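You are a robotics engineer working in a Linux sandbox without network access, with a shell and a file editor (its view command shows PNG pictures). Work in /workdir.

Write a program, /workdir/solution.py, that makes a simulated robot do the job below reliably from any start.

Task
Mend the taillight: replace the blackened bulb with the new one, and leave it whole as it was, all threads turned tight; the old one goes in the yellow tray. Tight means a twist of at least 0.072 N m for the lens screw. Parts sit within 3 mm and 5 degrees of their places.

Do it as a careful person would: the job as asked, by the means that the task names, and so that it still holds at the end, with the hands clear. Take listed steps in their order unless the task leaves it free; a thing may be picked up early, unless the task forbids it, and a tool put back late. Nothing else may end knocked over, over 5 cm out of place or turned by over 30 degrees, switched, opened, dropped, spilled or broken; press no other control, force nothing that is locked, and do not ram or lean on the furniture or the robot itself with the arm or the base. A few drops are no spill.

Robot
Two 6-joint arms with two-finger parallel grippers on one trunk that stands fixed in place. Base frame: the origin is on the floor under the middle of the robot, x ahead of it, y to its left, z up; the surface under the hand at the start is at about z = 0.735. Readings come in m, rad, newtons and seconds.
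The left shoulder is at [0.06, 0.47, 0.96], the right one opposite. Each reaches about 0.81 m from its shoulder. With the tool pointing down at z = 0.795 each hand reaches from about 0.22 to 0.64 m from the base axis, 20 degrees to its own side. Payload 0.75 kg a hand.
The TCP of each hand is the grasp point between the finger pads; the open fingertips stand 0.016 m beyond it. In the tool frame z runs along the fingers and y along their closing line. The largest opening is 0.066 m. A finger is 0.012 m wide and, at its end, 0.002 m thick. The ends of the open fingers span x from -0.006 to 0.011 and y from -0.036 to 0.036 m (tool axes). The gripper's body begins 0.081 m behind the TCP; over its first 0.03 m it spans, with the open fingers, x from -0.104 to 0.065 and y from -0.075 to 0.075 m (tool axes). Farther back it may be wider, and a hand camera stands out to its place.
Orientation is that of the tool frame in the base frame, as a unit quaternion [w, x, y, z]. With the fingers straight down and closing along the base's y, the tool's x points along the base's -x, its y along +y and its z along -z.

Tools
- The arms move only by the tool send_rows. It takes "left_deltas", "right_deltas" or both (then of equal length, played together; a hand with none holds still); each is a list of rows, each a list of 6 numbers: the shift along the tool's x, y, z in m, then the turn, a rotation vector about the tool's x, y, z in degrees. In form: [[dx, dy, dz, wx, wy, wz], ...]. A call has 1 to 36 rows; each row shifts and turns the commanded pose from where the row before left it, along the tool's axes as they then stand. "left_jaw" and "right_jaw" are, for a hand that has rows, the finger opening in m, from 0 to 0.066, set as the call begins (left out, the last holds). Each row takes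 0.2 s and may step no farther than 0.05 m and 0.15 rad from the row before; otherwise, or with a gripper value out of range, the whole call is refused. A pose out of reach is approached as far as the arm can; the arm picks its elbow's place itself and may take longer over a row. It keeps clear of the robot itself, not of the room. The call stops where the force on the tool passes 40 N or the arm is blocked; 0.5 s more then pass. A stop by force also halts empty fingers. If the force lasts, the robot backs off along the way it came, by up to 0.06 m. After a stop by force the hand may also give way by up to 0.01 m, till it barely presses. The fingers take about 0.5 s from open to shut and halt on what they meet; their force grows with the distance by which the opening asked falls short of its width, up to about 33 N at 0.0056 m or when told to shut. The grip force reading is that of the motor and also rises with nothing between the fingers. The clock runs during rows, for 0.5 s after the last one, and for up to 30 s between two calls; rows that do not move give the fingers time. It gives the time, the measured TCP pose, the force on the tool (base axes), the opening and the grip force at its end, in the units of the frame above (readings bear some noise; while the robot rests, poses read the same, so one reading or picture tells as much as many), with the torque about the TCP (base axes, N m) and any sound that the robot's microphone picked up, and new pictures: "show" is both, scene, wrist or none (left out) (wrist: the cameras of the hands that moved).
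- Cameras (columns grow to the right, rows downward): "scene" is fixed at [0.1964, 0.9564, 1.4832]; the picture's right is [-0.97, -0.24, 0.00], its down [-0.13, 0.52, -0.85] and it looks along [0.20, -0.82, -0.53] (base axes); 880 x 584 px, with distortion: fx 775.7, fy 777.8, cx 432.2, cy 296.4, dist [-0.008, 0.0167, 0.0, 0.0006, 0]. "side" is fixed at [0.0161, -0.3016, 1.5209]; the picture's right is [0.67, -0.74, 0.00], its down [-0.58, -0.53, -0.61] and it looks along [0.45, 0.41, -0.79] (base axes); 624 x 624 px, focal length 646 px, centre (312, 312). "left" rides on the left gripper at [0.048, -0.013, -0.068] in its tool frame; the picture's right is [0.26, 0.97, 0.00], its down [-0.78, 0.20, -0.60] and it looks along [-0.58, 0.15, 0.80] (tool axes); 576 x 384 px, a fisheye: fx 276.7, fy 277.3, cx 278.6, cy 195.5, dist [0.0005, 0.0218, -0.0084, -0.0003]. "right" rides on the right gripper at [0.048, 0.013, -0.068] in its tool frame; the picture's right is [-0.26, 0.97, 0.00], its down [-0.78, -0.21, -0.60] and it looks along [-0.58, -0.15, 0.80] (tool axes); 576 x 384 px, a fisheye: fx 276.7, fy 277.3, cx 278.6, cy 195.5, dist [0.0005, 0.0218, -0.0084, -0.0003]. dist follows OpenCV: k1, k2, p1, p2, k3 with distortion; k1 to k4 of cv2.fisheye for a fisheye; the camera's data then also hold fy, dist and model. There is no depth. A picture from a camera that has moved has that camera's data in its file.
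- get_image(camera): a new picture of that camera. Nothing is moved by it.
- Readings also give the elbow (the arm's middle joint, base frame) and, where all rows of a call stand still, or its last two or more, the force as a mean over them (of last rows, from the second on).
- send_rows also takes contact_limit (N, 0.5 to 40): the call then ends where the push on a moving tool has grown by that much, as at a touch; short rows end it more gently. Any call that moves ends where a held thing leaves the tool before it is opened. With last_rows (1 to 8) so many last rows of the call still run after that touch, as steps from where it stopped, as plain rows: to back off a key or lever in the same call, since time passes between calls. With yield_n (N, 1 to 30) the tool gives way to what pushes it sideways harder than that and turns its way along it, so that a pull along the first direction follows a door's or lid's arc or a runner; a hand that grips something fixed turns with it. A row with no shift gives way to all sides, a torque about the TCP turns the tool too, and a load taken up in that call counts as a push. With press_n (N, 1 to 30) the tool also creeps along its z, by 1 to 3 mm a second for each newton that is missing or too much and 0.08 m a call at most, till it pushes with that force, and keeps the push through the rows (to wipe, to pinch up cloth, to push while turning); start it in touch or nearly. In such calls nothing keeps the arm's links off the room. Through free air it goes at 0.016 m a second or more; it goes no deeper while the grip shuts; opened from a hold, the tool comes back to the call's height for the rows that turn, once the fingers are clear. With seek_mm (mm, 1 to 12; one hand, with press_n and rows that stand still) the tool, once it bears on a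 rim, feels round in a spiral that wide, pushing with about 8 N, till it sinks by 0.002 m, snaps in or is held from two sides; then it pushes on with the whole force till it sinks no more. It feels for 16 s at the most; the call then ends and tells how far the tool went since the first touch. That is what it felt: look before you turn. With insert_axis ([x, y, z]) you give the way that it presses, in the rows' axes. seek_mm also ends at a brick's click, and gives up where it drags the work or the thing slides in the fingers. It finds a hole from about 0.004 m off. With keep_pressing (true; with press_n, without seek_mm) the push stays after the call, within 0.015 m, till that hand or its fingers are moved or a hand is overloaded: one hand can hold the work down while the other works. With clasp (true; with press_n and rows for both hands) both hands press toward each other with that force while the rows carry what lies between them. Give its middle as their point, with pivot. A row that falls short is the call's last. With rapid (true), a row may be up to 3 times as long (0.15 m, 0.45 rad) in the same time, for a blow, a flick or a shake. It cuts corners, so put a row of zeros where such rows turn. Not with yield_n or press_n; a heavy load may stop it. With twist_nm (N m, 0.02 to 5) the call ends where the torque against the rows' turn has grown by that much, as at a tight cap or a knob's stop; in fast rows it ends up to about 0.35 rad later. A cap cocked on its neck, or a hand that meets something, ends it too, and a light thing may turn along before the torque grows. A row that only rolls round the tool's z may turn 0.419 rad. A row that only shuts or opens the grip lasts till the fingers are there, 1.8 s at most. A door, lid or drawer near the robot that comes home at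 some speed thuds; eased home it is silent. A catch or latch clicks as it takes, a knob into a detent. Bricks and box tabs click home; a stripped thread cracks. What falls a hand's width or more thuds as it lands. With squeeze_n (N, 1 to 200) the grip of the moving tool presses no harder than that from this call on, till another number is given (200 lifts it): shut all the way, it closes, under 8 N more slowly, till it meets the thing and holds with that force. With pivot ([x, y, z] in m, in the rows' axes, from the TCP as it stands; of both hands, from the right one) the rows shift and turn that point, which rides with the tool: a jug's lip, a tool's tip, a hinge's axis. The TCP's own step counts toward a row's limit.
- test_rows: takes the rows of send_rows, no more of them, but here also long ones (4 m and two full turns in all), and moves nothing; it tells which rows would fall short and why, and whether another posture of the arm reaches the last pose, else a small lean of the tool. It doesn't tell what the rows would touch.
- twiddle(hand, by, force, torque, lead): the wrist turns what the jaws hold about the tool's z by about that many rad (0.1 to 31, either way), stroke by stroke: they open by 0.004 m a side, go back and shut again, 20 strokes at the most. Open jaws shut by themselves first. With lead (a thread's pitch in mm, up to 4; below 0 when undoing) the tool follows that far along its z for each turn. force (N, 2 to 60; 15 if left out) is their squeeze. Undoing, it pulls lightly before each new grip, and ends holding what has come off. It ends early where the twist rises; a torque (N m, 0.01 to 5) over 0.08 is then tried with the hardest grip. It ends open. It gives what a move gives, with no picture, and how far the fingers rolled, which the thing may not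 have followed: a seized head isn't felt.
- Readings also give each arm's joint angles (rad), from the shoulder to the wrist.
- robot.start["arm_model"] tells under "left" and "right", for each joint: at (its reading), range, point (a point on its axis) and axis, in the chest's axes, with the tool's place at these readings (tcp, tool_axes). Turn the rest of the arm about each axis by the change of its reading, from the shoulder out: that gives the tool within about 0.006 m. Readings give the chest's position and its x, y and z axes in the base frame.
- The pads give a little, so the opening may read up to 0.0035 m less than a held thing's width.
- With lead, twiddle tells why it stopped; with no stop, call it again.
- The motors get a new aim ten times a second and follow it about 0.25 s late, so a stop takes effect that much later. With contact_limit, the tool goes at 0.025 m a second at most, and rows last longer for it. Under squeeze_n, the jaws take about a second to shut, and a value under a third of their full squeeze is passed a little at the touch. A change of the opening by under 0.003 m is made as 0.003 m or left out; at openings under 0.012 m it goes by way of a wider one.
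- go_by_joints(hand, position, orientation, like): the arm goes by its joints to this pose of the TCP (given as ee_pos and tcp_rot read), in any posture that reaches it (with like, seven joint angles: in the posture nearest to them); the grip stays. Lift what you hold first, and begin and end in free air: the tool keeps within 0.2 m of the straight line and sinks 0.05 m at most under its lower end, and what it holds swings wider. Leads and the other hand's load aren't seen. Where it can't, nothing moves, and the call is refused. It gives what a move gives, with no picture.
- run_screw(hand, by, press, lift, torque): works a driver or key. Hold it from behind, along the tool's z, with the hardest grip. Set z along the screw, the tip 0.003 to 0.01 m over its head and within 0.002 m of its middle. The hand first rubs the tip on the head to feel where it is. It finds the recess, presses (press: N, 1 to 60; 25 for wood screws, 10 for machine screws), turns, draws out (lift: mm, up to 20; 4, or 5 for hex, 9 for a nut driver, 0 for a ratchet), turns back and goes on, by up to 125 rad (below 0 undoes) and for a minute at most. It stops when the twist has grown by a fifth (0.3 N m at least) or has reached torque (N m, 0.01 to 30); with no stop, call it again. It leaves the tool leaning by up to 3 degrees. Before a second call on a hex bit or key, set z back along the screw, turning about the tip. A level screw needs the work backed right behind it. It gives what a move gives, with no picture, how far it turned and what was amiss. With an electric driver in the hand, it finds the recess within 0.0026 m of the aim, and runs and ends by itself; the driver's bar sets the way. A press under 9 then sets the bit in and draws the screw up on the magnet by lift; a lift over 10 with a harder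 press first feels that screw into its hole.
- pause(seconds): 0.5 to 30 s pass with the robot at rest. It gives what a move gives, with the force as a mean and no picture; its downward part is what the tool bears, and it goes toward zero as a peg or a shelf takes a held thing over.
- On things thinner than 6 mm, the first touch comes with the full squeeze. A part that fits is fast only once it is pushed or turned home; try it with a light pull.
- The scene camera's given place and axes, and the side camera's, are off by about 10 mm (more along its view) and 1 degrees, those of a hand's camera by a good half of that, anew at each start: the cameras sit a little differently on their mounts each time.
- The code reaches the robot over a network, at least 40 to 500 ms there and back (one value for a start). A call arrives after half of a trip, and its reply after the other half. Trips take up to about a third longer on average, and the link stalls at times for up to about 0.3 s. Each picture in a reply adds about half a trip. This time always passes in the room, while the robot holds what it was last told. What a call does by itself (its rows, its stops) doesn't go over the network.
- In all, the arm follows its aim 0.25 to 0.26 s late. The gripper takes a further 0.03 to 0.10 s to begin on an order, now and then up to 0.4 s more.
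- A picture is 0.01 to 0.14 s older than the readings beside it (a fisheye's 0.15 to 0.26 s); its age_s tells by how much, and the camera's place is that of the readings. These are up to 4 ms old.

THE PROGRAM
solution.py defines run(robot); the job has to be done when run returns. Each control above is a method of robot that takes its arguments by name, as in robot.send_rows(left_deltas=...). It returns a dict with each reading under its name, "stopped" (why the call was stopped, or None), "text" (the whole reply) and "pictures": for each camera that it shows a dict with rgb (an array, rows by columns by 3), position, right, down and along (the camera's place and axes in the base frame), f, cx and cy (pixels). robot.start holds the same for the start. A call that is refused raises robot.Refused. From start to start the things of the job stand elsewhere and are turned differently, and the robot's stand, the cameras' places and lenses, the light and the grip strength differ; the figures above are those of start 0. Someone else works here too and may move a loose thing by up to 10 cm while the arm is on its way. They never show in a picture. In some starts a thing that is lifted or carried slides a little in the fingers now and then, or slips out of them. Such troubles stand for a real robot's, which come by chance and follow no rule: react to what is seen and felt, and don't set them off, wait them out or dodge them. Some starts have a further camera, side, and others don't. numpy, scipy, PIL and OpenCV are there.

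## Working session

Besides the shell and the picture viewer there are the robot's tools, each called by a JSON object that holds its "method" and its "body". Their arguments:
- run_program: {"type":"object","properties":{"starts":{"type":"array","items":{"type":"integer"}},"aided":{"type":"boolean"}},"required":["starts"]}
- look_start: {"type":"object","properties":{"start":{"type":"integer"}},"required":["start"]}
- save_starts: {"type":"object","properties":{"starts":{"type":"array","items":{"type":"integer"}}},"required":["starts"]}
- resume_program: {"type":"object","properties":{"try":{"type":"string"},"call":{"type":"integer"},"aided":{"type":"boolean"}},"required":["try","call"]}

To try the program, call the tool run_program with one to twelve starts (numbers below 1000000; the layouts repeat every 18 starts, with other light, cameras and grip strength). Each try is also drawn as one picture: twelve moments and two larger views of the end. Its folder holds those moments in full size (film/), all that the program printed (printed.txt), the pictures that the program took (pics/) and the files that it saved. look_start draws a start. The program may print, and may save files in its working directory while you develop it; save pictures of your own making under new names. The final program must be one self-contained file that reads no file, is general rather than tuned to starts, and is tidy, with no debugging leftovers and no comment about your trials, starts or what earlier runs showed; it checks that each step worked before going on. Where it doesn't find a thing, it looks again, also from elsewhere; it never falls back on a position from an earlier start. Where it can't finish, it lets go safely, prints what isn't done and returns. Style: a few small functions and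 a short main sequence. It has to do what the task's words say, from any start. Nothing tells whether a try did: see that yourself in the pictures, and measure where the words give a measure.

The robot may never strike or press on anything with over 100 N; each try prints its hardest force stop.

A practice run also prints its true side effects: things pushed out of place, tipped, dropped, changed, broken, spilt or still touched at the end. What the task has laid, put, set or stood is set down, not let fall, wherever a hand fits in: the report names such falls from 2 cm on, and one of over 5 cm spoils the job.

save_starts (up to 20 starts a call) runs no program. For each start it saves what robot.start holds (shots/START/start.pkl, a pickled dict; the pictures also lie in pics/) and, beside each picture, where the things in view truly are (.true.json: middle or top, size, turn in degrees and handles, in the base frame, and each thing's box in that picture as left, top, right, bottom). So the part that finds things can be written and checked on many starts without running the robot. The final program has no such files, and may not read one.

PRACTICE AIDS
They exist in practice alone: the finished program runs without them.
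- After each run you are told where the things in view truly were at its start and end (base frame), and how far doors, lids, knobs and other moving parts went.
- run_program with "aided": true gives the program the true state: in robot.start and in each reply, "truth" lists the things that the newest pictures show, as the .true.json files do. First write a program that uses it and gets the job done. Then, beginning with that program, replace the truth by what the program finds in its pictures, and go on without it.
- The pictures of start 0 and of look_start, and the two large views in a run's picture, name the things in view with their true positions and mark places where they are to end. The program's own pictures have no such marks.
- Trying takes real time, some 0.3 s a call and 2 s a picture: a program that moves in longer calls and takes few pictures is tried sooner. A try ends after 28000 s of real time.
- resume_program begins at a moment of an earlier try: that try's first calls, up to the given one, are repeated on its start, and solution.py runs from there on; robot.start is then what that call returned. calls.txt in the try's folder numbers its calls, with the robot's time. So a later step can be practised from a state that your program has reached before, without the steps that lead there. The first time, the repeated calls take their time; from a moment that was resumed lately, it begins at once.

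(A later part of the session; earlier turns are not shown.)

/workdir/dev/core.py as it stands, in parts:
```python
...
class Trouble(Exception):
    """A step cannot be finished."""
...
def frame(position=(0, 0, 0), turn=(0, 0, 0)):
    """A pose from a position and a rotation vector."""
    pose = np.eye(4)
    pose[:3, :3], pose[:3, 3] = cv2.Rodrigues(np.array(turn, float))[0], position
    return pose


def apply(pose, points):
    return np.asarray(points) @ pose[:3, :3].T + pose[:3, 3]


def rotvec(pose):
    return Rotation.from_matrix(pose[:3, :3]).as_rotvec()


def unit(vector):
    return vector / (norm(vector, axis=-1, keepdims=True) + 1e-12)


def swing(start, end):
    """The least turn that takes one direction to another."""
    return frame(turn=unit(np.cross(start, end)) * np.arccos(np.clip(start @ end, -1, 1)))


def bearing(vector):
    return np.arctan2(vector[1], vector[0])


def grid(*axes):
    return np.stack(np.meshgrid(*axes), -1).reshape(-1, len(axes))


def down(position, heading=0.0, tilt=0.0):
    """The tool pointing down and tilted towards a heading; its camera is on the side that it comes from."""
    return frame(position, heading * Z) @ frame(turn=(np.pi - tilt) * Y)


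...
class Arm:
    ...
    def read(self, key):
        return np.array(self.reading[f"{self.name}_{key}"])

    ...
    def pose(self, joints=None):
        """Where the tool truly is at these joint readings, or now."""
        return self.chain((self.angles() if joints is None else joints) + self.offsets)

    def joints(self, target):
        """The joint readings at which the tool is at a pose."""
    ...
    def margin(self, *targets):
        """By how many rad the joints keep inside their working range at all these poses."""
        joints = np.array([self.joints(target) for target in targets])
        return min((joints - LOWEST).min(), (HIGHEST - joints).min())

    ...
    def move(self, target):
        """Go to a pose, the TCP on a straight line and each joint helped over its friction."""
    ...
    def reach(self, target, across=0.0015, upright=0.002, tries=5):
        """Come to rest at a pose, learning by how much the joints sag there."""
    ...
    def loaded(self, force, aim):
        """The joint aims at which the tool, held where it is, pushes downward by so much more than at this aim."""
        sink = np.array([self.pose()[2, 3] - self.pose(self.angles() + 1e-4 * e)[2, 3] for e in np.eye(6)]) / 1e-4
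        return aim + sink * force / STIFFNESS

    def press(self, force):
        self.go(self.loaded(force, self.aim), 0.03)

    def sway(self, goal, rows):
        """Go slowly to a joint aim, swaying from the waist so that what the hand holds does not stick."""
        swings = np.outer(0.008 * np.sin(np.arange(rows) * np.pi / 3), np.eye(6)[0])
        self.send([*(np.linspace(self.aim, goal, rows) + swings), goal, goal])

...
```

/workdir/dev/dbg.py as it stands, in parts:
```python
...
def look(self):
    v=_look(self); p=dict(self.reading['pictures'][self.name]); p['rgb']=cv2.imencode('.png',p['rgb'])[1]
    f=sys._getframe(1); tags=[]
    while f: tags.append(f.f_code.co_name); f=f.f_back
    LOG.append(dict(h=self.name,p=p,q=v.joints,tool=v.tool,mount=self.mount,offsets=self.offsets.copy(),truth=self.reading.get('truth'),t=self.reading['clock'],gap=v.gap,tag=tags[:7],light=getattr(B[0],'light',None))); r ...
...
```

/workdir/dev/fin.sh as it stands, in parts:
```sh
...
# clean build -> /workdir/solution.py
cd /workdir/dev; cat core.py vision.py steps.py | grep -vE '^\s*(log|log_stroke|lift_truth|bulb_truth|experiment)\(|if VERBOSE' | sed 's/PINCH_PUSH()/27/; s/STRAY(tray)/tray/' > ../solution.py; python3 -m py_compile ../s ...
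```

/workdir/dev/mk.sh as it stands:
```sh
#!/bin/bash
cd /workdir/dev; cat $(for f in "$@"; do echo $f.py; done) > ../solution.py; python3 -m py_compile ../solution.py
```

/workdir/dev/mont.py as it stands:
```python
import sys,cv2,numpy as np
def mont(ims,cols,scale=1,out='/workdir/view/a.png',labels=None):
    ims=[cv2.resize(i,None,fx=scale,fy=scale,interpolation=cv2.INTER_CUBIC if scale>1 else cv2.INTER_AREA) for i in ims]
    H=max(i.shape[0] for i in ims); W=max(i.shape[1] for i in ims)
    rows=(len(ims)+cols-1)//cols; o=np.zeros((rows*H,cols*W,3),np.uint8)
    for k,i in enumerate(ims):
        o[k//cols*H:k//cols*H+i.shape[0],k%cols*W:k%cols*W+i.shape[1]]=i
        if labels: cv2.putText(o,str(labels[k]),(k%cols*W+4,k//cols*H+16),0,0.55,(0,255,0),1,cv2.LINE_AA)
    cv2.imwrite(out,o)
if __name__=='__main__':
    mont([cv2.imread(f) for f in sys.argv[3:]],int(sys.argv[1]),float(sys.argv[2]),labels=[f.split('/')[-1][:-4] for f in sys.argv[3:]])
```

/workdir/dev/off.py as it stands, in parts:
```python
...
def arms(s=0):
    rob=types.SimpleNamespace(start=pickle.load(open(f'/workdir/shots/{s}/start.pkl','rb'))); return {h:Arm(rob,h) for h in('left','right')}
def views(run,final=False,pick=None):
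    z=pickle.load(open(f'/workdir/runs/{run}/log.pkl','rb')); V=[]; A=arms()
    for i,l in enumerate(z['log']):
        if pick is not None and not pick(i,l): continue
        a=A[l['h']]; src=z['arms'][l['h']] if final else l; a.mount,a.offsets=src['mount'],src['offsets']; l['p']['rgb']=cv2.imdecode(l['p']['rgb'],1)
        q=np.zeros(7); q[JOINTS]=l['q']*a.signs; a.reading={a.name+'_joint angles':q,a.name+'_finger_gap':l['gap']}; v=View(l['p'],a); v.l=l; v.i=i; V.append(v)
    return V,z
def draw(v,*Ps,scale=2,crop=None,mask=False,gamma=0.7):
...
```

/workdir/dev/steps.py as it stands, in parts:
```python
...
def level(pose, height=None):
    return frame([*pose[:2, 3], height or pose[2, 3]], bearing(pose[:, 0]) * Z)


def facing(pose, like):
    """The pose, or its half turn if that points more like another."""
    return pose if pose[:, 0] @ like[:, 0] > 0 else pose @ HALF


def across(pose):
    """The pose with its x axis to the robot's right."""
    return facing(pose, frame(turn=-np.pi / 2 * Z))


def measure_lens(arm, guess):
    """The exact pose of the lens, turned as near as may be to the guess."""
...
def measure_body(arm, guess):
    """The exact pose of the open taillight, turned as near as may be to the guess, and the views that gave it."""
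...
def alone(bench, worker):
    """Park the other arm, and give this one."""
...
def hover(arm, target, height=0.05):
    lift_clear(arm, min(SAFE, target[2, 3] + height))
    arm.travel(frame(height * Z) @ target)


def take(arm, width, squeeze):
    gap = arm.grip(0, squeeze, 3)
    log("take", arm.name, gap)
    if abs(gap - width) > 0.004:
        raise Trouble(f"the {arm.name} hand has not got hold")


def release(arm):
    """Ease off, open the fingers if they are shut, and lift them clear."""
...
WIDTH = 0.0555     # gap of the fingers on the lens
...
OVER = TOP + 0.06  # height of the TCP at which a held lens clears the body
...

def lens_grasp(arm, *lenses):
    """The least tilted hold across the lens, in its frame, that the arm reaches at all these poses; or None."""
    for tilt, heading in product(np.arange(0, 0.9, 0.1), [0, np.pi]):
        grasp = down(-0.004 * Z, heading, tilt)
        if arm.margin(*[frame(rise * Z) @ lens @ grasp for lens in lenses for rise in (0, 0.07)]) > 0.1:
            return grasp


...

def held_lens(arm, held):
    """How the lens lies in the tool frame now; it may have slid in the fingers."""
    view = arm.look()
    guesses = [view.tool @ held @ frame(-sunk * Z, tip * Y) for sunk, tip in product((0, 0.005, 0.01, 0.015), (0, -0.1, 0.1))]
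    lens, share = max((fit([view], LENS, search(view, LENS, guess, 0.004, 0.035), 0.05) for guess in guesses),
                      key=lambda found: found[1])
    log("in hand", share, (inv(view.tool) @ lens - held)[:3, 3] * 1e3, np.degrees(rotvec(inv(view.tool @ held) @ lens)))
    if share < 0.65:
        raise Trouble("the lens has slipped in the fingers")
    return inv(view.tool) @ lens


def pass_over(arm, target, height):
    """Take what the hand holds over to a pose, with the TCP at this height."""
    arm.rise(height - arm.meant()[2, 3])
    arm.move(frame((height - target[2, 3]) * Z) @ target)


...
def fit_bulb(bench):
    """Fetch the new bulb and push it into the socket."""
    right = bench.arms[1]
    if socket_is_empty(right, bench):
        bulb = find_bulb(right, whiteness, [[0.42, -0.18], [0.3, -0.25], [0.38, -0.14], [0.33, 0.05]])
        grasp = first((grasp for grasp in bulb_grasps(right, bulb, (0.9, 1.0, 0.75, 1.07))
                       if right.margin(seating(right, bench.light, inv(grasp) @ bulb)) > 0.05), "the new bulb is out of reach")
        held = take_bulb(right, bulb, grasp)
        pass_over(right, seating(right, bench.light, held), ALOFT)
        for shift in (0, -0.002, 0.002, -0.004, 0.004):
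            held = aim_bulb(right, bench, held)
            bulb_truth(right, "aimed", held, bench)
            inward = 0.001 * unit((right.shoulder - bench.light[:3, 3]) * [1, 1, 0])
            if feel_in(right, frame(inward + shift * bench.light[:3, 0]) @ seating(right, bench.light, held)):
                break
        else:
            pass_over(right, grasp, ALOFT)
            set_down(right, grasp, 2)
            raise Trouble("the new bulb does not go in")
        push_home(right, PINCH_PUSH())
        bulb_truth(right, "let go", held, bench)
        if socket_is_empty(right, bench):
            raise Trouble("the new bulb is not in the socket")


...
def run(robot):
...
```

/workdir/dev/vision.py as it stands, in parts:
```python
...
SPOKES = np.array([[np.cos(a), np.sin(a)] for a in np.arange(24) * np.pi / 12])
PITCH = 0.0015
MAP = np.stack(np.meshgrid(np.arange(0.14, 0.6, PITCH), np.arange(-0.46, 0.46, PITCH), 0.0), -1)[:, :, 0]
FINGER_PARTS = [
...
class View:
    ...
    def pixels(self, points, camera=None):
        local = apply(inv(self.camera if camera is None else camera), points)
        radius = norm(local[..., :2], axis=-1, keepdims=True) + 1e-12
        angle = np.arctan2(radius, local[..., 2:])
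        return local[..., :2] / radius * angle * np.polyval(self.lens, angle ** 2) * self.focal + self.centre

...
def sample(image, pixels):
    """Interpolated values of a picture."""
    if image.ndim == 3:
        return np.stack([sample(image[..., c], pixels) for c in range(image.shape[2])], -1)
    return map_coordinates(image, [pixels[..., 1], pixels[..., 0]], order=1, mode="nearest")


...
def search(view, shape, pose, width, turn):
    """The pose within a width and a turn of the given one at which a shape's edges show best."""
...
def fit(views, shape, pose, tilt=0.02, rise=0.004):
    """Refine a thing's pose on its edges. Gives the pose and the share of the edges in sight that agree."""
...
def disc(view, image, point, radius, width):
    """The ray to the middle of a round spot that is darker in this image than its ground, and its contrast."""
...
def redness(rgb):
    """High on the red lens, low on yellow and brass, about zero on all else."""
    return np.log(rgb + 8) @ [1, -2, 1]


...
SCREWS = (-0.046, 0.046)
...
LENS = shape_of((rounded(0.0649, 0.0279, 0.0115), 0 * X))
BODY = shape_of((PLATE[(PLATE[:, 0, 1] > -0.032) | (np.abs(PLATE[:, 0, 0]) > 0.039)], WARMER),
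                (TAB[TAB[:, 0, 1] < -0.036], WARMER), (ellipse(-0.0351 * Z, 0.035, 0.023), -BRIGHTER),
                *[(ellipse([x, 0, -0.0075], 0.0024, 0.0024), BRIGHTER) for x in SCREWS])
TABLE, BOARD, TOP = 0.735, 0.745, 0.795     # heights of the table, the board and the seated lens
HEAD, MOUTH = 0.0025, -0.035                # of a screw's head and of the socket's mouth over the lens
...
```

```bash
cd /workdir/dev; python3 - <<'E'
s=open('vision.py').read()
s=s.replace("np.arange(0.14, 0.6, PITCH)","np.arange(0.14, 0.62, PITCH)")
open('vision.py','w').write(s)
s=open('steps.py').read()
s=s.replace("[[0.42, -0.18], [0.3, -0.25], [0.38, -0.14], [0.33, 0.05]]","[[0.42, -0.18], [0.3, -0.25], [0.48, -0.1], [0.33, 0.05]]")
a=s.index('def lens_grasp'); b=s.index('def held_lens')
s=s[:a]+'''def lens_grasp(arm, *lenses, least=0.0):
    """The least tilted hold across the lens, in its frame, that the arm reaches at all these poses."""
    for tilt, heading in product(np.arange(least, 0.9, 0.1), [0, np.pi]):
        grasp = down(-0.004 * Z, heading, tilt)
        if arm.margin(*[frame(rise * Z) @ lens @ grasp for lens in lenses for rise in (0, 0.07)]) > 0.1:
            return grasp


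def last_look(arm, shape, pose, grasp):
    """Measure the lens or the body again, with the hand in the posture in which it will work there."""
    if grasp is None:
        raise Trouble("the lens is out of reach")
    hover(arm, pose @ grasp, 0.07)
    arm.reach(frame(0.04 * Z) @ pose @ grasp, 0.003, 0.004)
    view = arm.look()
    seen, share = fit([view], shape, search(view, shape, pose, 0.008, 0.07))
    log("pre", arm.name, share, (seen - pose)[:3, 3] * 1e3, np.degrees(bearing(seen[:, 0]) - bearing(pose[:, 0])))
    if share < 0.45:
        raise Trouble("the taillight is not where it was")
    return level(seen)


def take_lens(arm, lens, grasp, squeeze=15):
    """Grip the lens. Gives how it lies in the tool frame."""
    lens = last_look(arm, LENS, lens, grasp)
    arm.reach(frame(0.022 * Z) @ lens @ grasp)
    arm.reach(lens @ grasp)
    take(arm, WIDTH, squeeze)
    held = inv(arm.pose()) @ lens
    held[1, 3] = 0
    return held


'''+s[b:]
open('steps.py','w').write(s)
E
cat > t18.py <<'E'
def tr(a,*names):
    t=a.reading.get('truth') or []; return sorted({(x['name'][-4:],*[round(c*1e3) for c in x['centre']],int(x['tilt']))+((int(x['yaw']),) if 'screw' not in x['name'] else ()) for x in t if any(n in x['name'] for n in names)})
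def probes(bench,offs,tilt):
    left=alone(bench,bench.arms[0])
    lens=across(measure_lens(left,bench.lens)); bench.light,_=measure_body(left,bench.light); body=across(bench.light)
    grasp=lens_grasp(left,lens,body,least=tilt); body=last_look(left,BODY,body,grasp); print('body',body[:3,3],tr(left,'body'))
    held=take_lens(left,lens,grasp); pass_over(left,body@inv(held),OVER); held=held_lens(left,held); LOG[-1]['held']=held; LOG[-1]['ref']=1; print('ref',tr(left,'lens'))
    for o in offs:
        seated=body@frame([o[0]/1e3,o[1]/1e3,0])@inv(held)
        left.reach(frame(0.017*Z)@seated,0.0008,0.0015,6); e0=inv(body)@left.pose()@held
        left.move(frame(0.007*Z)@seated); left.look(); LOG[-1]['held']=held; e=inv(body)@left.pose()@held
        print('probe',o,(e0[:3,3]*1e3).round(1),(e[:3,3]*1e3).round(1),np.degrees(rotvec(e)).round(1),tr(left,'lens','body'))
    left.sway(left.loaded(4,left.joints(seated)+left.sag),30); left.look(); print('swayed',((left.pose()-seated)[:3,3]*1e3).round(1),tr(left,'lens','body'))
    left.press(4); release(left); bench.lens=level(left.pose()@held,TOP); bench.lens=measure_lens(left,bench.lens); print('end',tr(left,'lens','body'))
    bench.light=facing(level(bench.lens,TOP),bench.light)
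JOB=JOB[:2]+[('p1',lambda b:probes(b,[(0,0),(1.5,0),(-1.5,0),(0,1.5),(0,-1.5),(0,0)],0.3)),('off',take_off_lens),
  ('p2',lambda b:probes(b,[(0,0),(3,0),(-3,0),(0,3),(0,-3),(0,0)],0.4))]
E
./mk.sh core vision steps dbg t18
```

```text
(no output)
```

{"method": "run_program", "body": {"starts": [118,123], "aided": true}}

```text
start 118: the program ran to its end; ended at 1060 s after 528 calls; force stops 0; side effects: none; picture: runs/060_start118/film.png
truly, at the start (base frame, m): taillight body middle [0.396, -0.02, 0.767], turned -95.0 degrees; red tail lens middle [0.402, -0.02, 0.773], turned -95.0 degrees; new bulb middle [0.314, -0.125, 0.754], turned -45.0 degrees; lens screw middle [0.407, 0.025, 0.787], turned -95.0 degrees; lens screw middle [0.398, -0.066, 0.787], turned -95.0 degrees; yellow tray top [0.378, 0.202, 0.749], turned -88.0 degrees; orange cross screwdriver middle [0.238, -0.142, 0.76], turned -88.0 degrees; yellow tray middle [0.378, 0.202, 0.76], turned -88.0 degrees; taillight parts board middle [0.324, 0.001, 0.746], turned -88.0 degrees; taillight leaflet middle [0.699, 0.084, 0.868], turned -87.0 degrees
truly, at the end (base frame, m): taillight body middle [0.293, 0.044, 0.767], turned 85.0 degrees; red tail lens middle [0.337, 0.377, 0.756], turned 90.0 degrees; new bulb middle [0.314, -0.125, 0.754], turned -45.0 degrees; lens screw middle [0.337, 0.332, 0.77], turned 114.0 degrees; lens screw middle [0.336, 0.424, 0.77], turned 155.0 degrees; blackened bulb middle [0.287, 0.045, 0.773], turned 85.0 degrees; yellow tray top [0.378, 0.202, 0.749], turned -88.0 degrees; yellow tray middle [0.378, 0.202, 0.76], turned -88.0 degrees; orange cross screwdriver middle [0.238, -0.142, 0.76], turned -88.0 degrees; yellow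 patch lead middle [0.464, -0.465, 0.737]; orange work shirt middle [0.539, 0.545, 0.781], its own corners (two of the hem, then the upper outer ends) [[0.499, 0.585, 0.737], [0.433, 0.51, 0.737], [0.555, 0.485, 0.736], [0.463, 0.651, 0.736]], the middle of its top edge [0.54, 0.547, 0.737], 12% lying open; red patch lead middle [0.464, -0.595, 0.737]; yellow plug middle [0.559, -0.429, 0.741], turned -90.0 degrees; yellow plug middle [0.559, -0.501, 0.741], turned -90.0 degrees
 [-0.   1.  17.4] [ 0.1 -1.3  5.8] [-0.1  0.   0.2] [('body', 297, 47, 767, 0, 88), ('crew', 289, 2, 794, 4), ('crew', 291, 93, 794, 4), ('lens', 289, 48, 780, 0, 88)]
probe (1.5, 0) [ 1.2 -0.7 16.2] [ 0.9 -1.2  6. ] [-0.2  0.1 -0.1] [('body', 297, 47, 767, 0, 88), ('crew', 289, 1, 795, 0), ('crew', 291, 93, 795, 2), ('lens', 290, 47, 781, 0, 88)]
probe (-1.5, 0) [-1.3 -0.2 16. ] [-1.3 -0.8  8.7] [ 0.1  0.  -0.1] [('body', 297, 47, 767, 0, 88), ('crew', 289, 2, 797, 4), ('crew', 291, 94, 797, 3), ('lens', 290, 49, 783, 0, 88)]
probe (0, 1.5) [-0.   1.8 17.2] [-0.6  1.   6.8] [-0.1  0.1  0. ] [('body', 297, 47, 767, 0, 88), ('crew', 289, 2, 801, 10), ('crew', 293, 93, 795, 3), ('lens', 292, 48, 781, 0, 88)]
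probe (0, -1.5) [ 0.7 -1.7 18.1] [ 1.4 -1.5  7.8] [ 0.1 -0.2 -0. ] [('body', 297, 47, 767, 0, 88), ('crew', 288, 1, 796, 3), ('crew', 291, 93, 795, 2), ('lens', 290, 47, 782, 0, 88)]
probe (0, 0) [ 0.5  0.7 17.4] [-1.5 -0.1  7.4] [-0.   0.1  0.1] [('body', 297, 47, 767, 0, 88), ('crew', 289, 2, 796, 4), ('crew', 292, 94, 796, 5), ('lens', 290, 49, 782, 0, 88)]
swayed [-0.1 -0.2  5. ] [('body', 294, 44, 767, 0, 85), ('crew', 290, 2, 793, 5), ('crew', 292, 93, 794, 16), ('lens', 290, 48, 779, 0, 88)]
lens left 0.675 [0.2935 0.0473 0.8005] -91.2053 [-0.8332 -0.2448]
end [('body', 294, 44, 767, 0, 85), ('crew', 290, 2, 793, 6), ('crew', 292, 93, 794, 15), ('lens', 290, 48, 779, 0, 88)]
== take_off_lens 916.3
lens left 0.7296 [0.2929 0.0478 0.8   ] -91.3174 [-0.5078  0.4135]
pre right 0.7727 [ 0.211   1.2041 -0.5802] -0.0224
take right 0.0554
pre left 0.8649 [ 0.1823 -1.1918  5.4438] -0.0131
take left 0.0551
  pinned FL [ 1.6 -1.5 -0.4] FR [-0.9 -0.2 -0.8] zR 780.6 0.0616 [('body', 294, 44, 767, 0), ('crew', 290, 3, 793, 4), ('crew', 291, 92, 794, 14), ('lens', 290, 48, 779, 0)]
  0 [21.7594  1.6384] FL [ 2.3 -2.6 -5.1] FR [ 0.1  0.  -1. ] zR 782.3 0.0616 [('body', 293, 44, 767, 0), ('crew', 287, 3, 814, 1), ('crew', 289, 95, 815, 1), ('lens', 289, 49, 801, 1)]
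  up FL [ 2.1 -1.6 -3.1] FR [ 0.1  0.  -1. ] zR 782.3 0.0616 [('body', 293, 44, 767, 0), ('crew', 289, 2, 848, 0), ('crew', 290, 94, 849, 0), ('lens', 290, 48, 835, 0)]
set [ 1.4983  0.3772 -0.752 ] 0.0551
lens left 0.8667 [0.3408 0.3785 0.777 ] -89.7909 [-0.617   1.1242]
lens left 0.811 [0.3397 0.3779 0.779 ] -89.8738 [1.8865 1.3773]
body left 0.5879 [0.2904 0.0448 0.7947] 85.7657 [0.2421 0.459 ]
pre left 0.3459 [-0.4206 -5.3659 -2.5221] -0.833
Stopped: the taillight is not where it was. Not done: p2

start 123: the program ran to its end; ended at 1166 s after 606 calls; force stops 0; side effects: none; picture: runs/060_start123/film.png
truly, at the start (base frame, m): taillight body middle [0.388, -0.032, 0.767], turned -67.0 degrees; red tail lens middle [0.394, -0.03, 0.773], turned -67.0 degrees; new bulb middle [0.297, -0.137, 0.754], turned 112.0 degrees; lens screw middle [0.376, 0.012, 0.787], turned -67.0 degrees; lens screw middle [0.412, -0.072, 0.787], turned -67.0 degrees; yellow tray top [0.378, 0.132, 0.749], turned 56.0 degrees; yellow tray middle [0.378, 0.132, 0.76], turned 56.0 degrees; taillight parts board middle [0.339, 0.0, 0.746], turned -96.0 degrees; orange cross screwdriver middle [0.236, -0.13, 0.76], turned -96.0 degrees; taillight leaflet middle [0.672, 0.041, 0.868], turned -96.0 degrees; orange work shirt middle [0.539, 0.495, 0.781], its own corners (two of the hem, then the upper outer ends) [[0.499, 0.535, 0.737], [0.433, 0.46, 0.737], [0.555, 0.435, 0.736], [0.463, 0.601, 0.736]], the middle of its top edge [0.54, 0.497, 0.737], 12% lying open; yellow patch lead middle [0.464, -0.515, 0.737]
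truly, at the end (base frame, m): taillight body middle [0.335, -0.041, 0.767], turned 91.0 degrees; red tail lens middle [0.328, -0.041, 0.773], turned 91.0 degrees; new bulb middle [0.297, -0.138, 0.754], turned 112.0 degrees; lens screw middle [0.329, -0.087, 0.792], turned -2.0 degrees; lens screw middle [0.326, 0.005, 0.798], turned 91.0 degrees; yellow tray top [0.378, 0.132, 0.749], turned 56.0 degrees; orange cross screwdriver middle [0.235, -0.131, 0.76], turned -96.0 degrees; yellow patch lead middle [0.464, -0.515, 0.737]; yellow tray middle [0.378, 0.132, 0.76], turned 56.0 degrees; orange work shirt middle [0.539, 0.495, 0.781], its own corners (two of the hem, then the upper outer ends) [[0.499, 0.535, 0.737], [0.433, 0.46, 0.737], [0.555, 0.435, 0.736], [0.463, 0.601, 0.736]], the middle of its top edge [0.54, 0.497, 0.737], 12% lying open; red patch lead middle [0.464, -0.645, 0.737]
 337, -46, 767, 0), ('crew', 332, -92, 792, 0), ('crew', 332, 2, 796, 66), ('lens', 330, -47, 774, 0)]
  0 [18.948   1.3127] FL [ 3.3 -5.3 -6.3] FR [-0.6 -0.4 -0.5] zR 781.6 0.0616 [('body', 336, -46, 767, 0), ('crew', 329, -92, 804, 1), ('crew', 330, 1, 812, 55), ('crew', 330, 1, 813, 56), ('lens', 329, -46, 791, 1)]
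  up FL [-0.4  0.  -3.4] FR [-0.6 -0.4 -0.5] zR 781.6 0.0616 [('body', 336, -46, 767, 0), ('crew', 330, -93, 847, 1), ('crew', 330, 0, 856, 64), ('lens', 329, -46, 834, 1)]
set [1.4536 0.8805 0.3431] 0.055
lens left 0.9079 [0.322  0.3868 0.7772] -90.0446 [0.0316 0.0304]
lens left 0.9808 [0.3223 0.3869 0.7772] -90.086 [ 0.1477 -0.0029]
body left 0.7829 [ 0.3316 -0.0467  0.794 ] 91.7997 [0.1487 0.2026]
pre left 0.5929 [-0.8139 -0.3773 -0.2906] -0.1355
body [ 0.3308 -0.0471  0.7947] [('body', 336, -46, 767, 0, 91)]
pre left 0.9701 [-0.1714 -0.5938 -0.3348] -0.1292
take left 0.0552
in hand 0.9016 [-2.5102  0.062   1.3352] [0.4225 0.5875 0.0564]
ref [('crew', 326, 1, 858, 68), ('crew', 329, -91, 848, 1), ('lens', 328, -45, 835, 1, 91)]
probe (0, 0) [-0.5 -0.2 16.6] [-0.9 -1.   5.2] [-0.2  0.2 -0.1] [('body', 336, -46, 767, 0, 91), ('crew', 327, 4, 803, 68), ('crew', 330, -89, 801, 4), ('lens', 328, -42, 780, 1, 91)]
probe (3, 0) [ 3.4  0.1 16.9] [3.7 0.  9.5] [ 0.1 -0.1 -0.3] [('body', 336, -46, 767, 0, 91), ('crew', 327, 0, 808, 82), ('crew', 331, -92, 801, 10), ('lens', 329, -46, 784, 1, 91)]
probe (-3, 0) [-2.5 -0.2 17.3] [-2.7  1.6 11.3] [ 0.2 -0.1  0.3] [('body', 336, -46, 767, 0, 91), ('crew', 328, 6, 810, 82), ('crew', 332, -87, 801, 0), ('lens', 330, -40, 785, 1, 92)]
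probe (0, 3) [ 0.5  3.7 18.9] [0.9 3.7 7.5] [-0.  -0.3  0.1] [('body', 336, -46, 767, 0, 91), ('crew', 330, 2, 807, 82), ('crew', 335, -89, 801, 0), ('lens', 333, -44, 782, 1, 92)]
probe (0, -3) [ 0.6 -3.5 16.9] [ 0.9 -2.8 11. ] [ 0.2 -0.4 -0.1] [('body', 336, -46, 767, 0, 91), ('crew', 324, 3, 809, 82), ('crew', 327, -90, 801, 1), ('lens', 326, -44, 785, 1, 91)]
probe (0, 0) [ 0.1  0.2 18.1] [ 1.1 -0.1  8.1] [-0.  -0.4 -0. ] [('body', 336, -46, 767, 0, 91), ('crew', 327, 2, 807, 82), ('crew', 331, -91, 797, 5), ('lens', 329, -44, 782, 1, 91)]
swayed [-1.2  1.5 -0.8] [('body', 335, -41, 767, 0, 91), ('crew', 326, 4, 802, 83), ('crew', 329, -87, 792, 0), ('lens', 329, -41, 775, 2, 91)]
lens left 0.8808 [ 0.3296 -0.0424  0.7938] -88.6221 [-0.6162  0.0832]
end [('body', 335, -41, 767, 0, 91), ('crew', 326, 5, 798, 83), ('crew', 329, -87, 792, 0), ('lens', 328, -41, 773, 0, 91)]
```

```bash
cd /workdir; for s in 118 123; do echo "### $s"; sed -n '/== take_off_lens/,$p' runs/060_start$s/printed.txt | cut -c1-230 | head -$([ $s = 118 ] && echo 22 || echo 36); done
```

```text
### 118
== take_off_lens 645.7
lens left 0.7688 [0.2946 0.0446 0.7941] 88.8856 [-0.0261  0.9545]
pre right 0.9318 [ 0.1564  0.3483 -0.3744] 0.1638
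take right 0.0554
pre left 0.7534 [-1.3723 -5.2289 -1.2978] -0.3692
take left 0.0551
  pinned FL [-0.1 -0.2  0.4] FR [-0.5 -0.6  0.3] zR 777.9 0.0616 [('body', 298, 45, 767, 0), ('crew', 289, -1, 792, 0), ('crew', 293, 91, 792, 0), ('lens', 291, 45, 774, 0)]
  0 [20.9682  0.4873] FL [ 2.  -1.7 -6.4] FR [0.  0.7 0.7] zR 778.4 0.0616 [('body', 297, 47, 767, 0), ('crew', 288, 2, 808, 1), ('crew', 291, 94, 809, 1), ('lens', 289, 47, 795, 1)]
  up FL [-0.5  0.9 -2.3] FR [0.  0.7 0.7] zR 778.4 0.0616 [('body', 297, 47, 767, 0), ('crew', 290, 2, 850, 1), ('crew', 293, 94, 850, 1), ('crew', 293, 94, 851, 1), ('lens', 291, 48, 837, 1)]
set [ 2.4522  2.2038 -1.3323] 0.0551
lens left 0.8712 [0.3411 0.3836 0.7777] -89.3565 [ 0.3075 -0.2922]
lens left 0.546 [0.3412 0.3838 0.778 ] -89.3717 [ 0.1628 -0.0355]
lens left 0.9877 [0.3408 0.3841 0.7781] -89.7296 [0.2992 0.3222]
body left 0.7605 [0.2936 0.0468 0.7946] 88.7679 [0.1297 0.2943]
pre left 0.6385 [ 0.0454 -0.1672  0.729 ] -0.142
body [0.2936 0.0467 0.7957] [('body', 297, 47, 767, 0, 88)]
pre left 0.9714 [-0.2293  0.5922 -0.5069] 0.1359
take left 0.0553
in hand 0.8548 [-1.3557  0.1735  0.1348] [-0.0842  0.0722 -0.1137]
ref [('crew', 289, 2, 848, 0), ('crew', 291, 93, 849, 0), ('lens', 290, 47, 835, 0, 88)]
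probe (0, 0) [-0.   1.  17.4] [ 0.1 -1.3  5.8] [-0.1  0.   0.2] [('body', 297, 47, 767, 0, 88), ('crew', 289, 2, 794, 4), ('crew', 291, 93, 794, 4), ('lens', 289, 48, 780, 0, 88)]
probe (1.5, 0) [ 1.2 -0.7 16.2] [ 0.9 -1.2  6. ] [-0.2  0.1 -0.1] [('body', 297, 47, 767, 0, 88), ('crew', 289, 1, 795, 0), ('crew', 291, 93, 795, 2), ('lens', 290, 47, 781, 0, 88)]
### 123
== take_off_lens 657.6
lens left 0.894 [ 0.3314 -0.0465  0.7942] 89.122 [-0.1785  0.0369]
pre right 0.8182 [-0.0679 -0.3507  0.3145] -0.6569
take right 0.0557
pre left 0.913 [ 1.3936 -0.6432 -0.5872] 1.3007
take left 0.055
  pinned FL [-1.1  1.8  0.1] FR [ 0.   1.3 -1.6] zR 777.2 0.0616 [('body', 339, -46, 767, 0), ('crew', 332, -92, 792, 0), ('crew', 334, 0, 792, 0), ('lens', 333, -46, 774, 0)]
  0 [18.5018  0.    ] FL [ 3.8 -6.  -7. ] FR [ 0.2 -0.1 -0.6] zR 777.2 0.0616 [('body', 337, -45, 767, 0), ('crew', 330, -91, 805, 1), ('crew', 331, 1, 806, 1), ('lens', 330, -45, 792, 1)]
  up FL [ 0.6 -0.5 -1.9] FR [ 0.2 -0.1 -0.6] zR 777.2 0.0616 [('body', 337, -45, 767, 0), ('crew', 330, -92, 848, 0), ('crew', 331, 0, 849, 0), ('lens', 331, -46, 835, 0)]
set [ 1.2104  1.1038 -0.2557] 0.055
lens left 0.9801 [0.3221 0.3884 0.7775] -89.8024 [0.3187 0.0745]
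lens left 0.9281 [0.3221 0.3885 0.777 ] -89.6552 [ 0.0092 -0.0259]
body left 0.8609 [ 0.3323 -0.0453  0.7933] 89.554 [-0.0362  0.2706]
pre left 0.623 [-0.4281 -0.4988 -0.5166] -0.0122
body [ 0.3319 -0.0458  0.7945] [('body', 337, -45, 767, 0, 89)]
pre left 0.9403 [ 0.1556 -0.7012  0.2744] -0.1977
take left 0.0552
in hand 1.0 [1.8867 0.1805 2.9888] [-0.0687 -0.2409 -0.0354]
ref [('crew', 329, -89, 844, 1), ('crew', 331, 3, 845, 1), ('lens', 330, -43, 831, 1, 89)]
probe (0, 0) [ 0.2  0.9 17. ] [ 0.2 -0.6  6. ] [-0.   0.1  0.1] [('body', 337, -45, 767, 0, 89), ('crew', 331, -91, 800, 13), ('crew', 332, 1, 800, 12), ('lens', 330, -45, 780, 0, 89)]
probe (1.5, 0) [ 1.1 -0.5 17. ] [ 1.5  0.1 11. ] [ 0.3 -0.4 -0. ] [('body', 337, -45, 767, 0, 89), ('crew', 330, -92, 801, 6), ('crew', 332, 0, 801, 7), ('lens', 330, -47, 785, 0, 89)]
probe (-1.5, 0) [-1.9 -0.5 17.7] [-0.3  0.7 12.3] [ 0.2 -0.5  0.1] [('body', 337, -45, 767, 0, 89), ('crew', 330, -90, 799, 0), ('crew', 331, 1, 799, 0), ('lens', 331, -45, 786, 0, 89)]
probe (0, 1.5) [ 0.   1.4 17. ] [1.4 2.1 9.9] [ 0.2 -0.3  0.2] [('body', 337, -45, 767, 0, 89), ('crew', 331, -92, 798, 8), ('crew', 332, -1, 801, 4), ('lens', 333, -47, 784, 0, 90)]
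probe (0, -1.5) [-0.2 -1.7 17. ] [ 1.1 -0.2 10.9] [ 0.3 -0.4 -0.2] [('body', 337, -45, 767, 0, 89), ('crew', 329, -93, 801, 7), ('crew', 330, -1, 801, 6), ('lens', 330, -47, 785, 1, 89)]
probe (0, 0) [-0.5 -0.2 16.2] [-0.   1.1 10.8] [ 0.3 -0.3 -0.3] [('body', 337, -45, 767, 0, 89), ('crew', 331, -91, 801, 9), ('crew', 332, 1, 801, 9), ('lens', 332, -46, 785, 0, 89)]
swayed [ 0.4 -0.2  5.4] [('body', 335, -46, 767, 0, 91), ('crew', 329, -92, 792, 1), ('crew', 343, 1, 800, 55), ('lens', 331, -45, 779, 1, 89)]
lens left 0.634 [ 0.3286 -0.0462  0.7957] -88.8133 [-5.4556  2.1481]
end [('body', 335, -46, 767, 0, 91), ('crew', 329, -92, 792, 0), ('crew', 336, 3, 800, 71), ('lens', 329, -46, 777, 7, 91)]
== take_off_lens 903.5
lens left 0.915 [ 0.3286 -0.047   0.7966] -88.7394 [-5.532   1.2739]
pre right 0.5114 [3.9552 4.5891 2.5374] -1.8945
take right 0.0576
pre left 0.9014 [-1.7494 -4.7195 -0.5079] 2.1596
take left 0.055
  pinned FL [-0.6  0.5  0. ] FR [ 0.9  1.4 -2.4] zR 780.3 0.0616 [('body', 337, -46, 767, 0), ('crew', 332, -92, 792, 0), ('crew', 332, 2, 796, 66), ('lens', 330, -47, 774, 0)]
  0 [18.948   1.3127] FL [ 3.3 -5.3 -6.3] FR [-0.6 -0.4 -0.5] zR 781.6 0.0616 [('body', 336, -46, 767, 0), ('crew', 329, -92, 804, 1), ('crew', 330, 1, 812, 55), ('crew', 330, 1, 813, 56), ('lens', 329, -46, 791, 1)]
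```

```bash
cd /workdir/dev; cat > q.py <<'E'
from off import *
ims=[];L=[]
for run in('060_start118','060_start123'):
    V,z=views(run,pick=lambda i,l:'held' in l)
    for v in V:
        lens=v.tool@v.l['held']; lens,share=fit([v],LENS,search(v,LENS,lens,0.004,0.035),0.05); out=[]
        t={x['name']+str(x['centre'][1]>lens[1,3]):x for x in v.l['truth'] if 'lens' in x['name']}; lz=[x for k,x in t.items() if 'red' in k][0]['centre'][2]
        for x in SCREWS:
            p=apply(lens,[x,0,HEAD]); ray,c=disc(v,redness(v.rgb),p,0.0043,0.008); d=np.cross(p-v.camera[:3,3],ray)
            s=t.get('lens screw'+str(x<0)); out+=['| dev %.1f c %.2f true %s'%(norm(d)*1e3,c,s and (round((s['centre'][2]-lz)*1e3-14),s['tilt']))]
        print(run[-3:],v.i,'%.2f'%share,*out); ims.append(draw(v,apply(lens,np.outer(SCREWS,X)+HEAD*Z),scale=1)[0:300,150:400]); L.append(v.i)
mont(ims,7,1,labels=L)
E
python3 q.py
```

```text
118 80 0.84 | dev 1.6 c 1.16 true (0, 0) | dev 0.7 c 0.17 true (-1, 0)
118 81 0.89 | dev 0.6 c 1.14 true (0, 4) | dev 2.1 c 0.15 true (0, 4)
118 82 0.88 | dev 0.3 c 1.15 true (0, 2) | dev 2.8 c 0.11 true (0, 0)
118 83 0.90 | dev 0.1 c 1.14 true (0, 3) | dev 2.4 c 0.16 true (0, 4)
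118 84 0.85 | dev 0.2 c 1.18 true (0, 3) | dev 2.3 c 0.07 true (6, 10)
118 85 0.83 | dev 0.1 c 1.16 true (-1, 2) | dev 3.6 c 0.10 true (0, 3)
118 86 0.85 | dev 0.3 c 1.11 true (0, 5) | dev 2.5 c 0.16 true (0, 4)
123 81 1.00 | dev 0.3 c 1.12 true (0, 1) | dev 0.8 c 0.40 true (-1, 1)
123 82 0.95 | dev 3.4 c 0.76 true (6, 12) | dev 3.4 c 0.09 true (6, 13)
123 83 0.93 | dev 0.9 c 1.00 true (2, 7) | dev 4.0 c 0.18 true (2, 6)
123 84 0.93 | dev 0.5 c 1.06 true (-1, 0) | dev 0.7 c 0.37 true (-1, 0)
123 85 0.91 | dev 0.4 c 0.99 true (3, 4) | dev 0.8 c 0.36 true (0, 8)
123 86 0.91 | dev 0.6 c 1.04 true (2, 6) | dev 0.8 c 0.22 true (2, 7)
123 87 0.90 | dev 1.1 c 1.04 true (2, 9) | dev 1.7 c 0.22 true (2, 9)
123 107 0.89 | dev 9.0 c 0.68 true (9, 68) | dev 0.9 c 0.19 true (-1, 1)
123 108 0.81 | dev 9.3 c 0.65 true (9, 68) | dev 0.8 c 0.18 true (7, 4)
123 109 0.85 | dev 7.1 c 0.20 true (10, 82) | dev 4.7 c 0.15 true (3, 10)
123 110 0.77 | dev 10.2 c 0.38 true (11, 82) | dev 1.0 c 0.17 true (2, 0)
123 111 0.90 | dev 1.9 c 0.24 true (11, 82) | dev 2.9 c 0.05 true (5, 0)
123 112 0.88 | dev 1.8 c 0.25 true (10, 82) | dev 1.2 c 0.12 true (2, 1)
123 113 0.85 | dev 2.0 c 0.24 true (11, 82) | dev 2.3 c 0.14 true (1, 5)
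```

View /workdir/view/a.png

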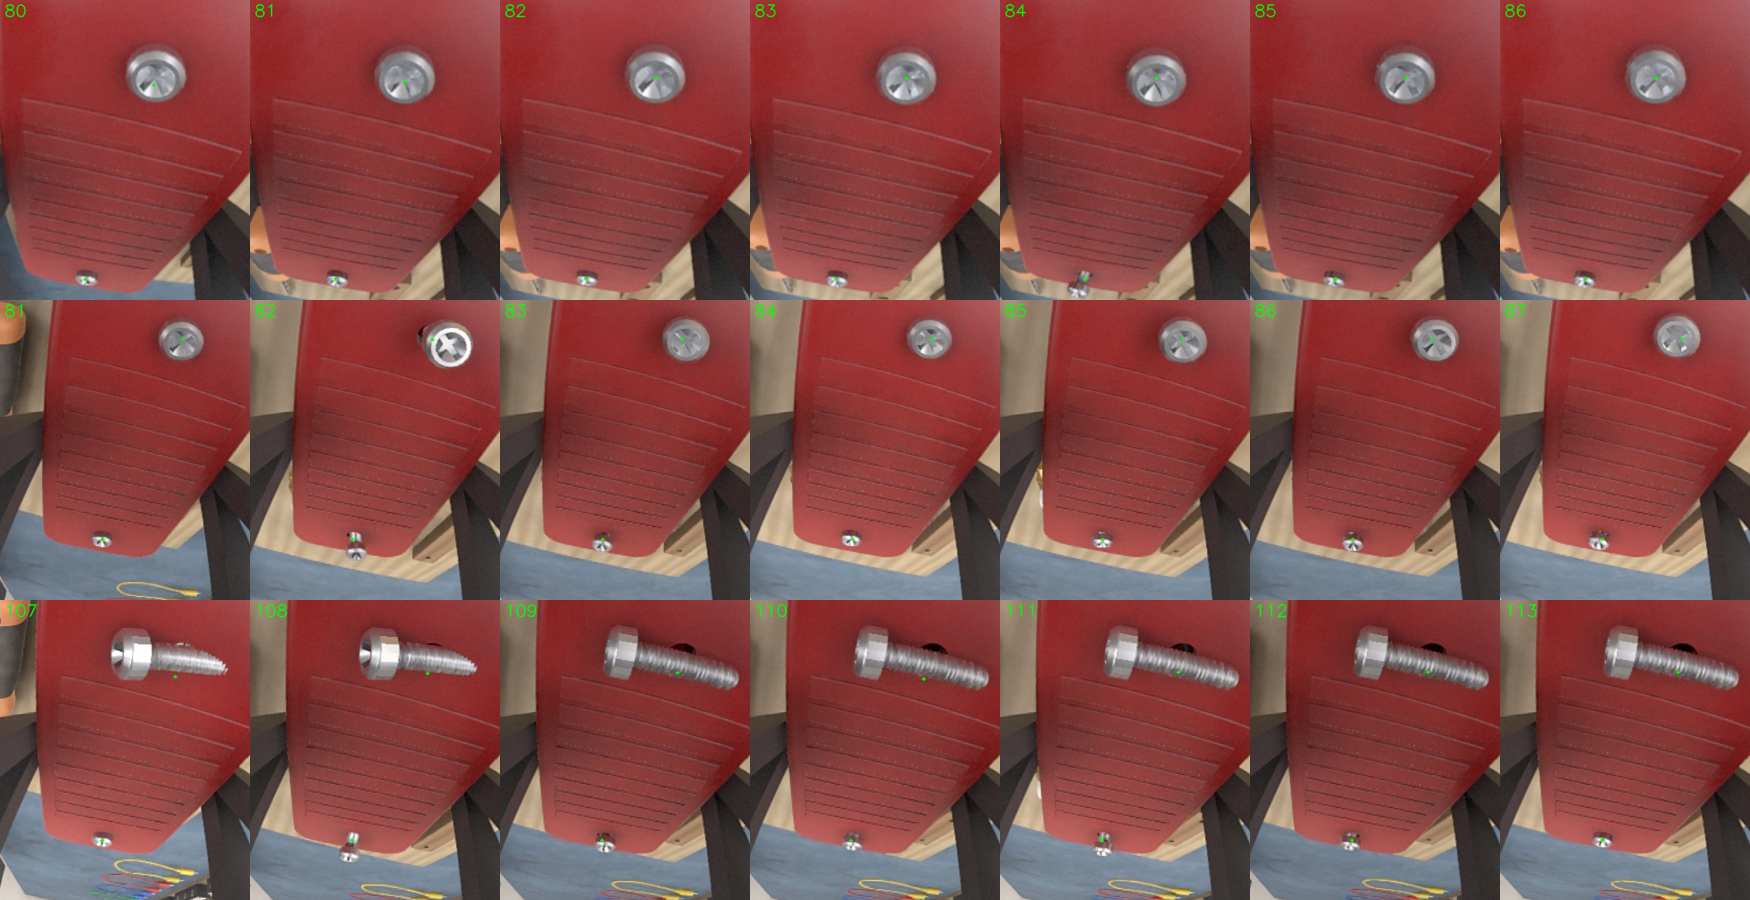

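```bash
cd /workdir/dev; cat >> vision.py <<'E'


def heads_in_hand(view, lens):
    """For each screw of a held lens, how high its head stands and how well it shows there."""
    image, found = redness(view.rgb), []
    shifts = grid(np.linspace(-0.001, 0.001, 7), np.linspace(-0.001, 0.001, 7), np.arange(-0.003, 0.009, 0.0005))
    for x in SCREWS:
        centres = apply(lens, shifts + [x, 0, HEAD])
        spokes = SPOKES @ swing(Z, unit(centres[0] - view.camera[:3, 3]))[:3, :2].T
        outer, inner = (sample(image, view.pixels(centres[:, None] + radius * spokes)) for radius in (0.0049, 0.0039))
        scores = np.clip(outer - inner, -0.5, 0.5).mean(1) + 0.5 * np.clip(outer, 0, 0.5).mean(1)
        found.append((shifts[scores > scores.max() - 0.02, 2].mean(), scores.max()))
    return np.array(found)
E
cat > q.py <<'E'
from off import *
for run,pick in(('060_start118',lambda i,l:'held' in l),('060_start123',lambda i,l:'held' in l),*[(f'058_start{s}',lambda i,l:'held_lens' in l['tag']) for s in(9,14,16,17)]):
    V,z=views(run,pick=pick); ref=None
    for v in V:
        if 'held' in v.l:
            if 'ref' in v.l: ref=v.l['held']
            lens=v.tool@ref
        else: lens=max((fit([v],LENS,search(v,LENS,v.tool@inv(down(-0.004*Z,0,t)),0.006,0.035),0.05) for t in(0,0.1,0.2)),key=lambda f:f[1])[0]
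        t={x['name']+str(x['centre'][1]>lens[1,3]):x for x in v.l['truth'] if 'lens' in x['name']}; lz=[x for k,x in t.items() if 'red' in k][0]['centre'][2]; out=[]
        for x,(h,c) in zip(SCREWS,heads_in_hand(v,lens)):
            s=t.get('lens screw'+str(x<0)); out+=['| h %.1f c %.2f true %s'%(h*1e3,c,s and (round((s['centre'][2]-lz)*1e3-14),s['tilt']))]
        print(run[-3:],v.i,*out)
E
python3 q.py
```

```text
118 80 | h -0.9 c 0.75 true (0, 0) | h -1.4 c 0.40 true (-1, 0)
118 81 | h -1.0 c 0.75 true (0, 4) | h 1.4 c 0.34 true (0, 4)
118 82 | h -1.0 c 0.75 true (0, 2) | h -0.6 c 0.33 true (0, 0)
118 83 | h -0.6 c 0.75 true (0, 3) | h 1.2 c 0.31 true (0, 4)
118 84 | h -0.3 c 0.75 true (0, 3) | h -1.1 c 0.31 true (6, 10)
118 85 | h -1.0 c 0.75 true (-1, 2) | h 0.9 c 0.31 true (0, 3)
118 86 | h -0.9 c 0.75 true (0, 5) | h 1.2 c 0.31 true (0, 4)
123 81 | h 0.8 c 0.75 true (0, 1) | h -0.2 c 0.58 true (-1, 1)
123 82 | h 3.7 c 0.43 true (6, 12) | h -2.8 c 0.38 true (6, 13)
123 83 | h 1.9 c 0.75 true (2, 7) | h 3.6 c 0.37 true (2, 6)
123 84 | h 0.1 c 0.75 true (-1, 0) | h -0.6 c 0.57 true (-1, 0)
123 85 | h 3.0 c 0.75 true (3, 4) | h 0.0 c 0.53 true (0, 8)
123 86 | h 1.9 c 0.75 true (2, 6) | h 0.9 c 0.45 true (2, 7)
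123 87 | h 0.1 c 0.75 true (2, 9) | h 0.7 c 0.42 true (2, 9)
123 107 | h -3.0 c 0.35 true (9, 68) | h -1.3 c 0.42 true (-1, 1)
123 108 | h -2.8 c 0.36 true (9, 68) | h -1.8 c 0.38 true (7, 4)
123 109 | h -2.4 c 0.37 true (10, 82) | h 4.1 c 0.27 true (3, 10)
123 110 | h -2.9 c 0.40 true (11, 82) | h 0.6 c 0.34 true (2, 0)
123 111 | h -2.8 c 0.39 true (11, 82) | h -2.9 c 0.34 true (5, 0)
123 112 | h -2.8 c 0.39 true (10, 82) | h 0.6 c 0.34 true (2, 1)
123 113 | h -2.8 c 0.40 true (11, 82) | h -0.8 c 0.35 true (1, 5)
rt9 93 | h -0.4 c 0.71 true (0, 0) | h -0.1 c 0.59 true (-1, 0)
t14 97 | h 2.5 c 0.45 true (0, 0) | h 0.1 c 0.62 true (0, 0)
t16 100 | h 4.0 c 0.54 true (0, 0) | h -0.0 c 0.63 true (0, 0)
t16 118 | h 3.4 c 0.55 true (0, 0) | h 0.3 c 0.63 true (0, 0)
t17 92 | h -0.0 c 0.75 true (0, 1) | h 0.4 c 0.59 true (-1, 1)
```

```bash
cd /workdir/runs; for d in 054* 055* 057* 058* 059* 060*; do echo $d $(stat -c '%y' $d/solution.py | cut -c12-19) $(ls -tr $d/pics | head -1 | xargs -I{} stat -c '%y' $d/pics/{} | cut -c12-19) $(stat -c '%y' $d/film.png | cut -c12-19) $(tail -1 $d/calls.txt) pics $(ls $d/pics | grep -c png); done; nproc; uptime
```

```text
054_start105 14:34:38 00:00:00 00:00:00 865 1511.9 s go_by_joints pics 163
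054_start111 14:34:38 00:00:00 00:00:00 511 969.5 s go_by_joints pics 111
054_start112 14:34:37 00:00:00 00:00:00 654 1101.1 s go_by_joints pics 144
054_start114 14:34:38 00:00:00 00:00:00 946 1787.5 s go_by_joints pics 179
055_start116 16:19:30 00:00:00 00:00:00 817 1589.8 s go_by_joints pics 127
055_start117 16:19:30 00:00:00 00:00:00 176 288.8 s go_by_joints pics 76
055_start119 16:19:24 00:00:00 00:00:00 857 1488.9 s go_by_joints pics 129
055_start120 16:19:30 00:00:00 00:00:00 1129 2153.4 s go_by_joints pics 165
057_start116 18:55:44 00:00:00 00:00:00 593 1029.9 s go_by_joints pics 148
057_start119 18:55:38 00:00:00 00:00:00 618 968.1 s go_by_joints pics 152
057_start120 18:55:43 00:00:00 00:00:00 539 886.9 s go_by_joints pics 139
058_start14 20:10:05 00:00:00 00:00:00 1025 2019.6 s go_by_joints pics 199
058_start16 20:10:03 00:00:00 00:00:00 1277 2657.7 s go_by_joints pics 254
058_start17 20:10:05 00:00:00 00:00:00 1064 1908.6 s go_by_joints pics 200
058_start9 20:10:05 00:00:00 00:00:00 1056 1895.9 s go_by_joints pics 195
059_start118 22:08:02 00:00:00 00:00:00 1106 2303.0 s go_by_joints pics 182
059_start121 22:08:01 00:00:00 00:00:00 533 868.9 s go_by_joints pics 124
059_start123 22:08:01 00:00:00 00:00:00 897 1805.1 s go_by_joints pics 138
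060_start118 00:26:55 00:00:00 00:00:00 528 1060.1 s go_by_joints pics 121
060_start123 00:26:55 00:00:00 00:00:00 606 1166.0 s go_by_joints pics 133
2
 01:30:02 up 1 day, 12:51,  0 users,  load average: 0.00, 0.00, 0.00
```

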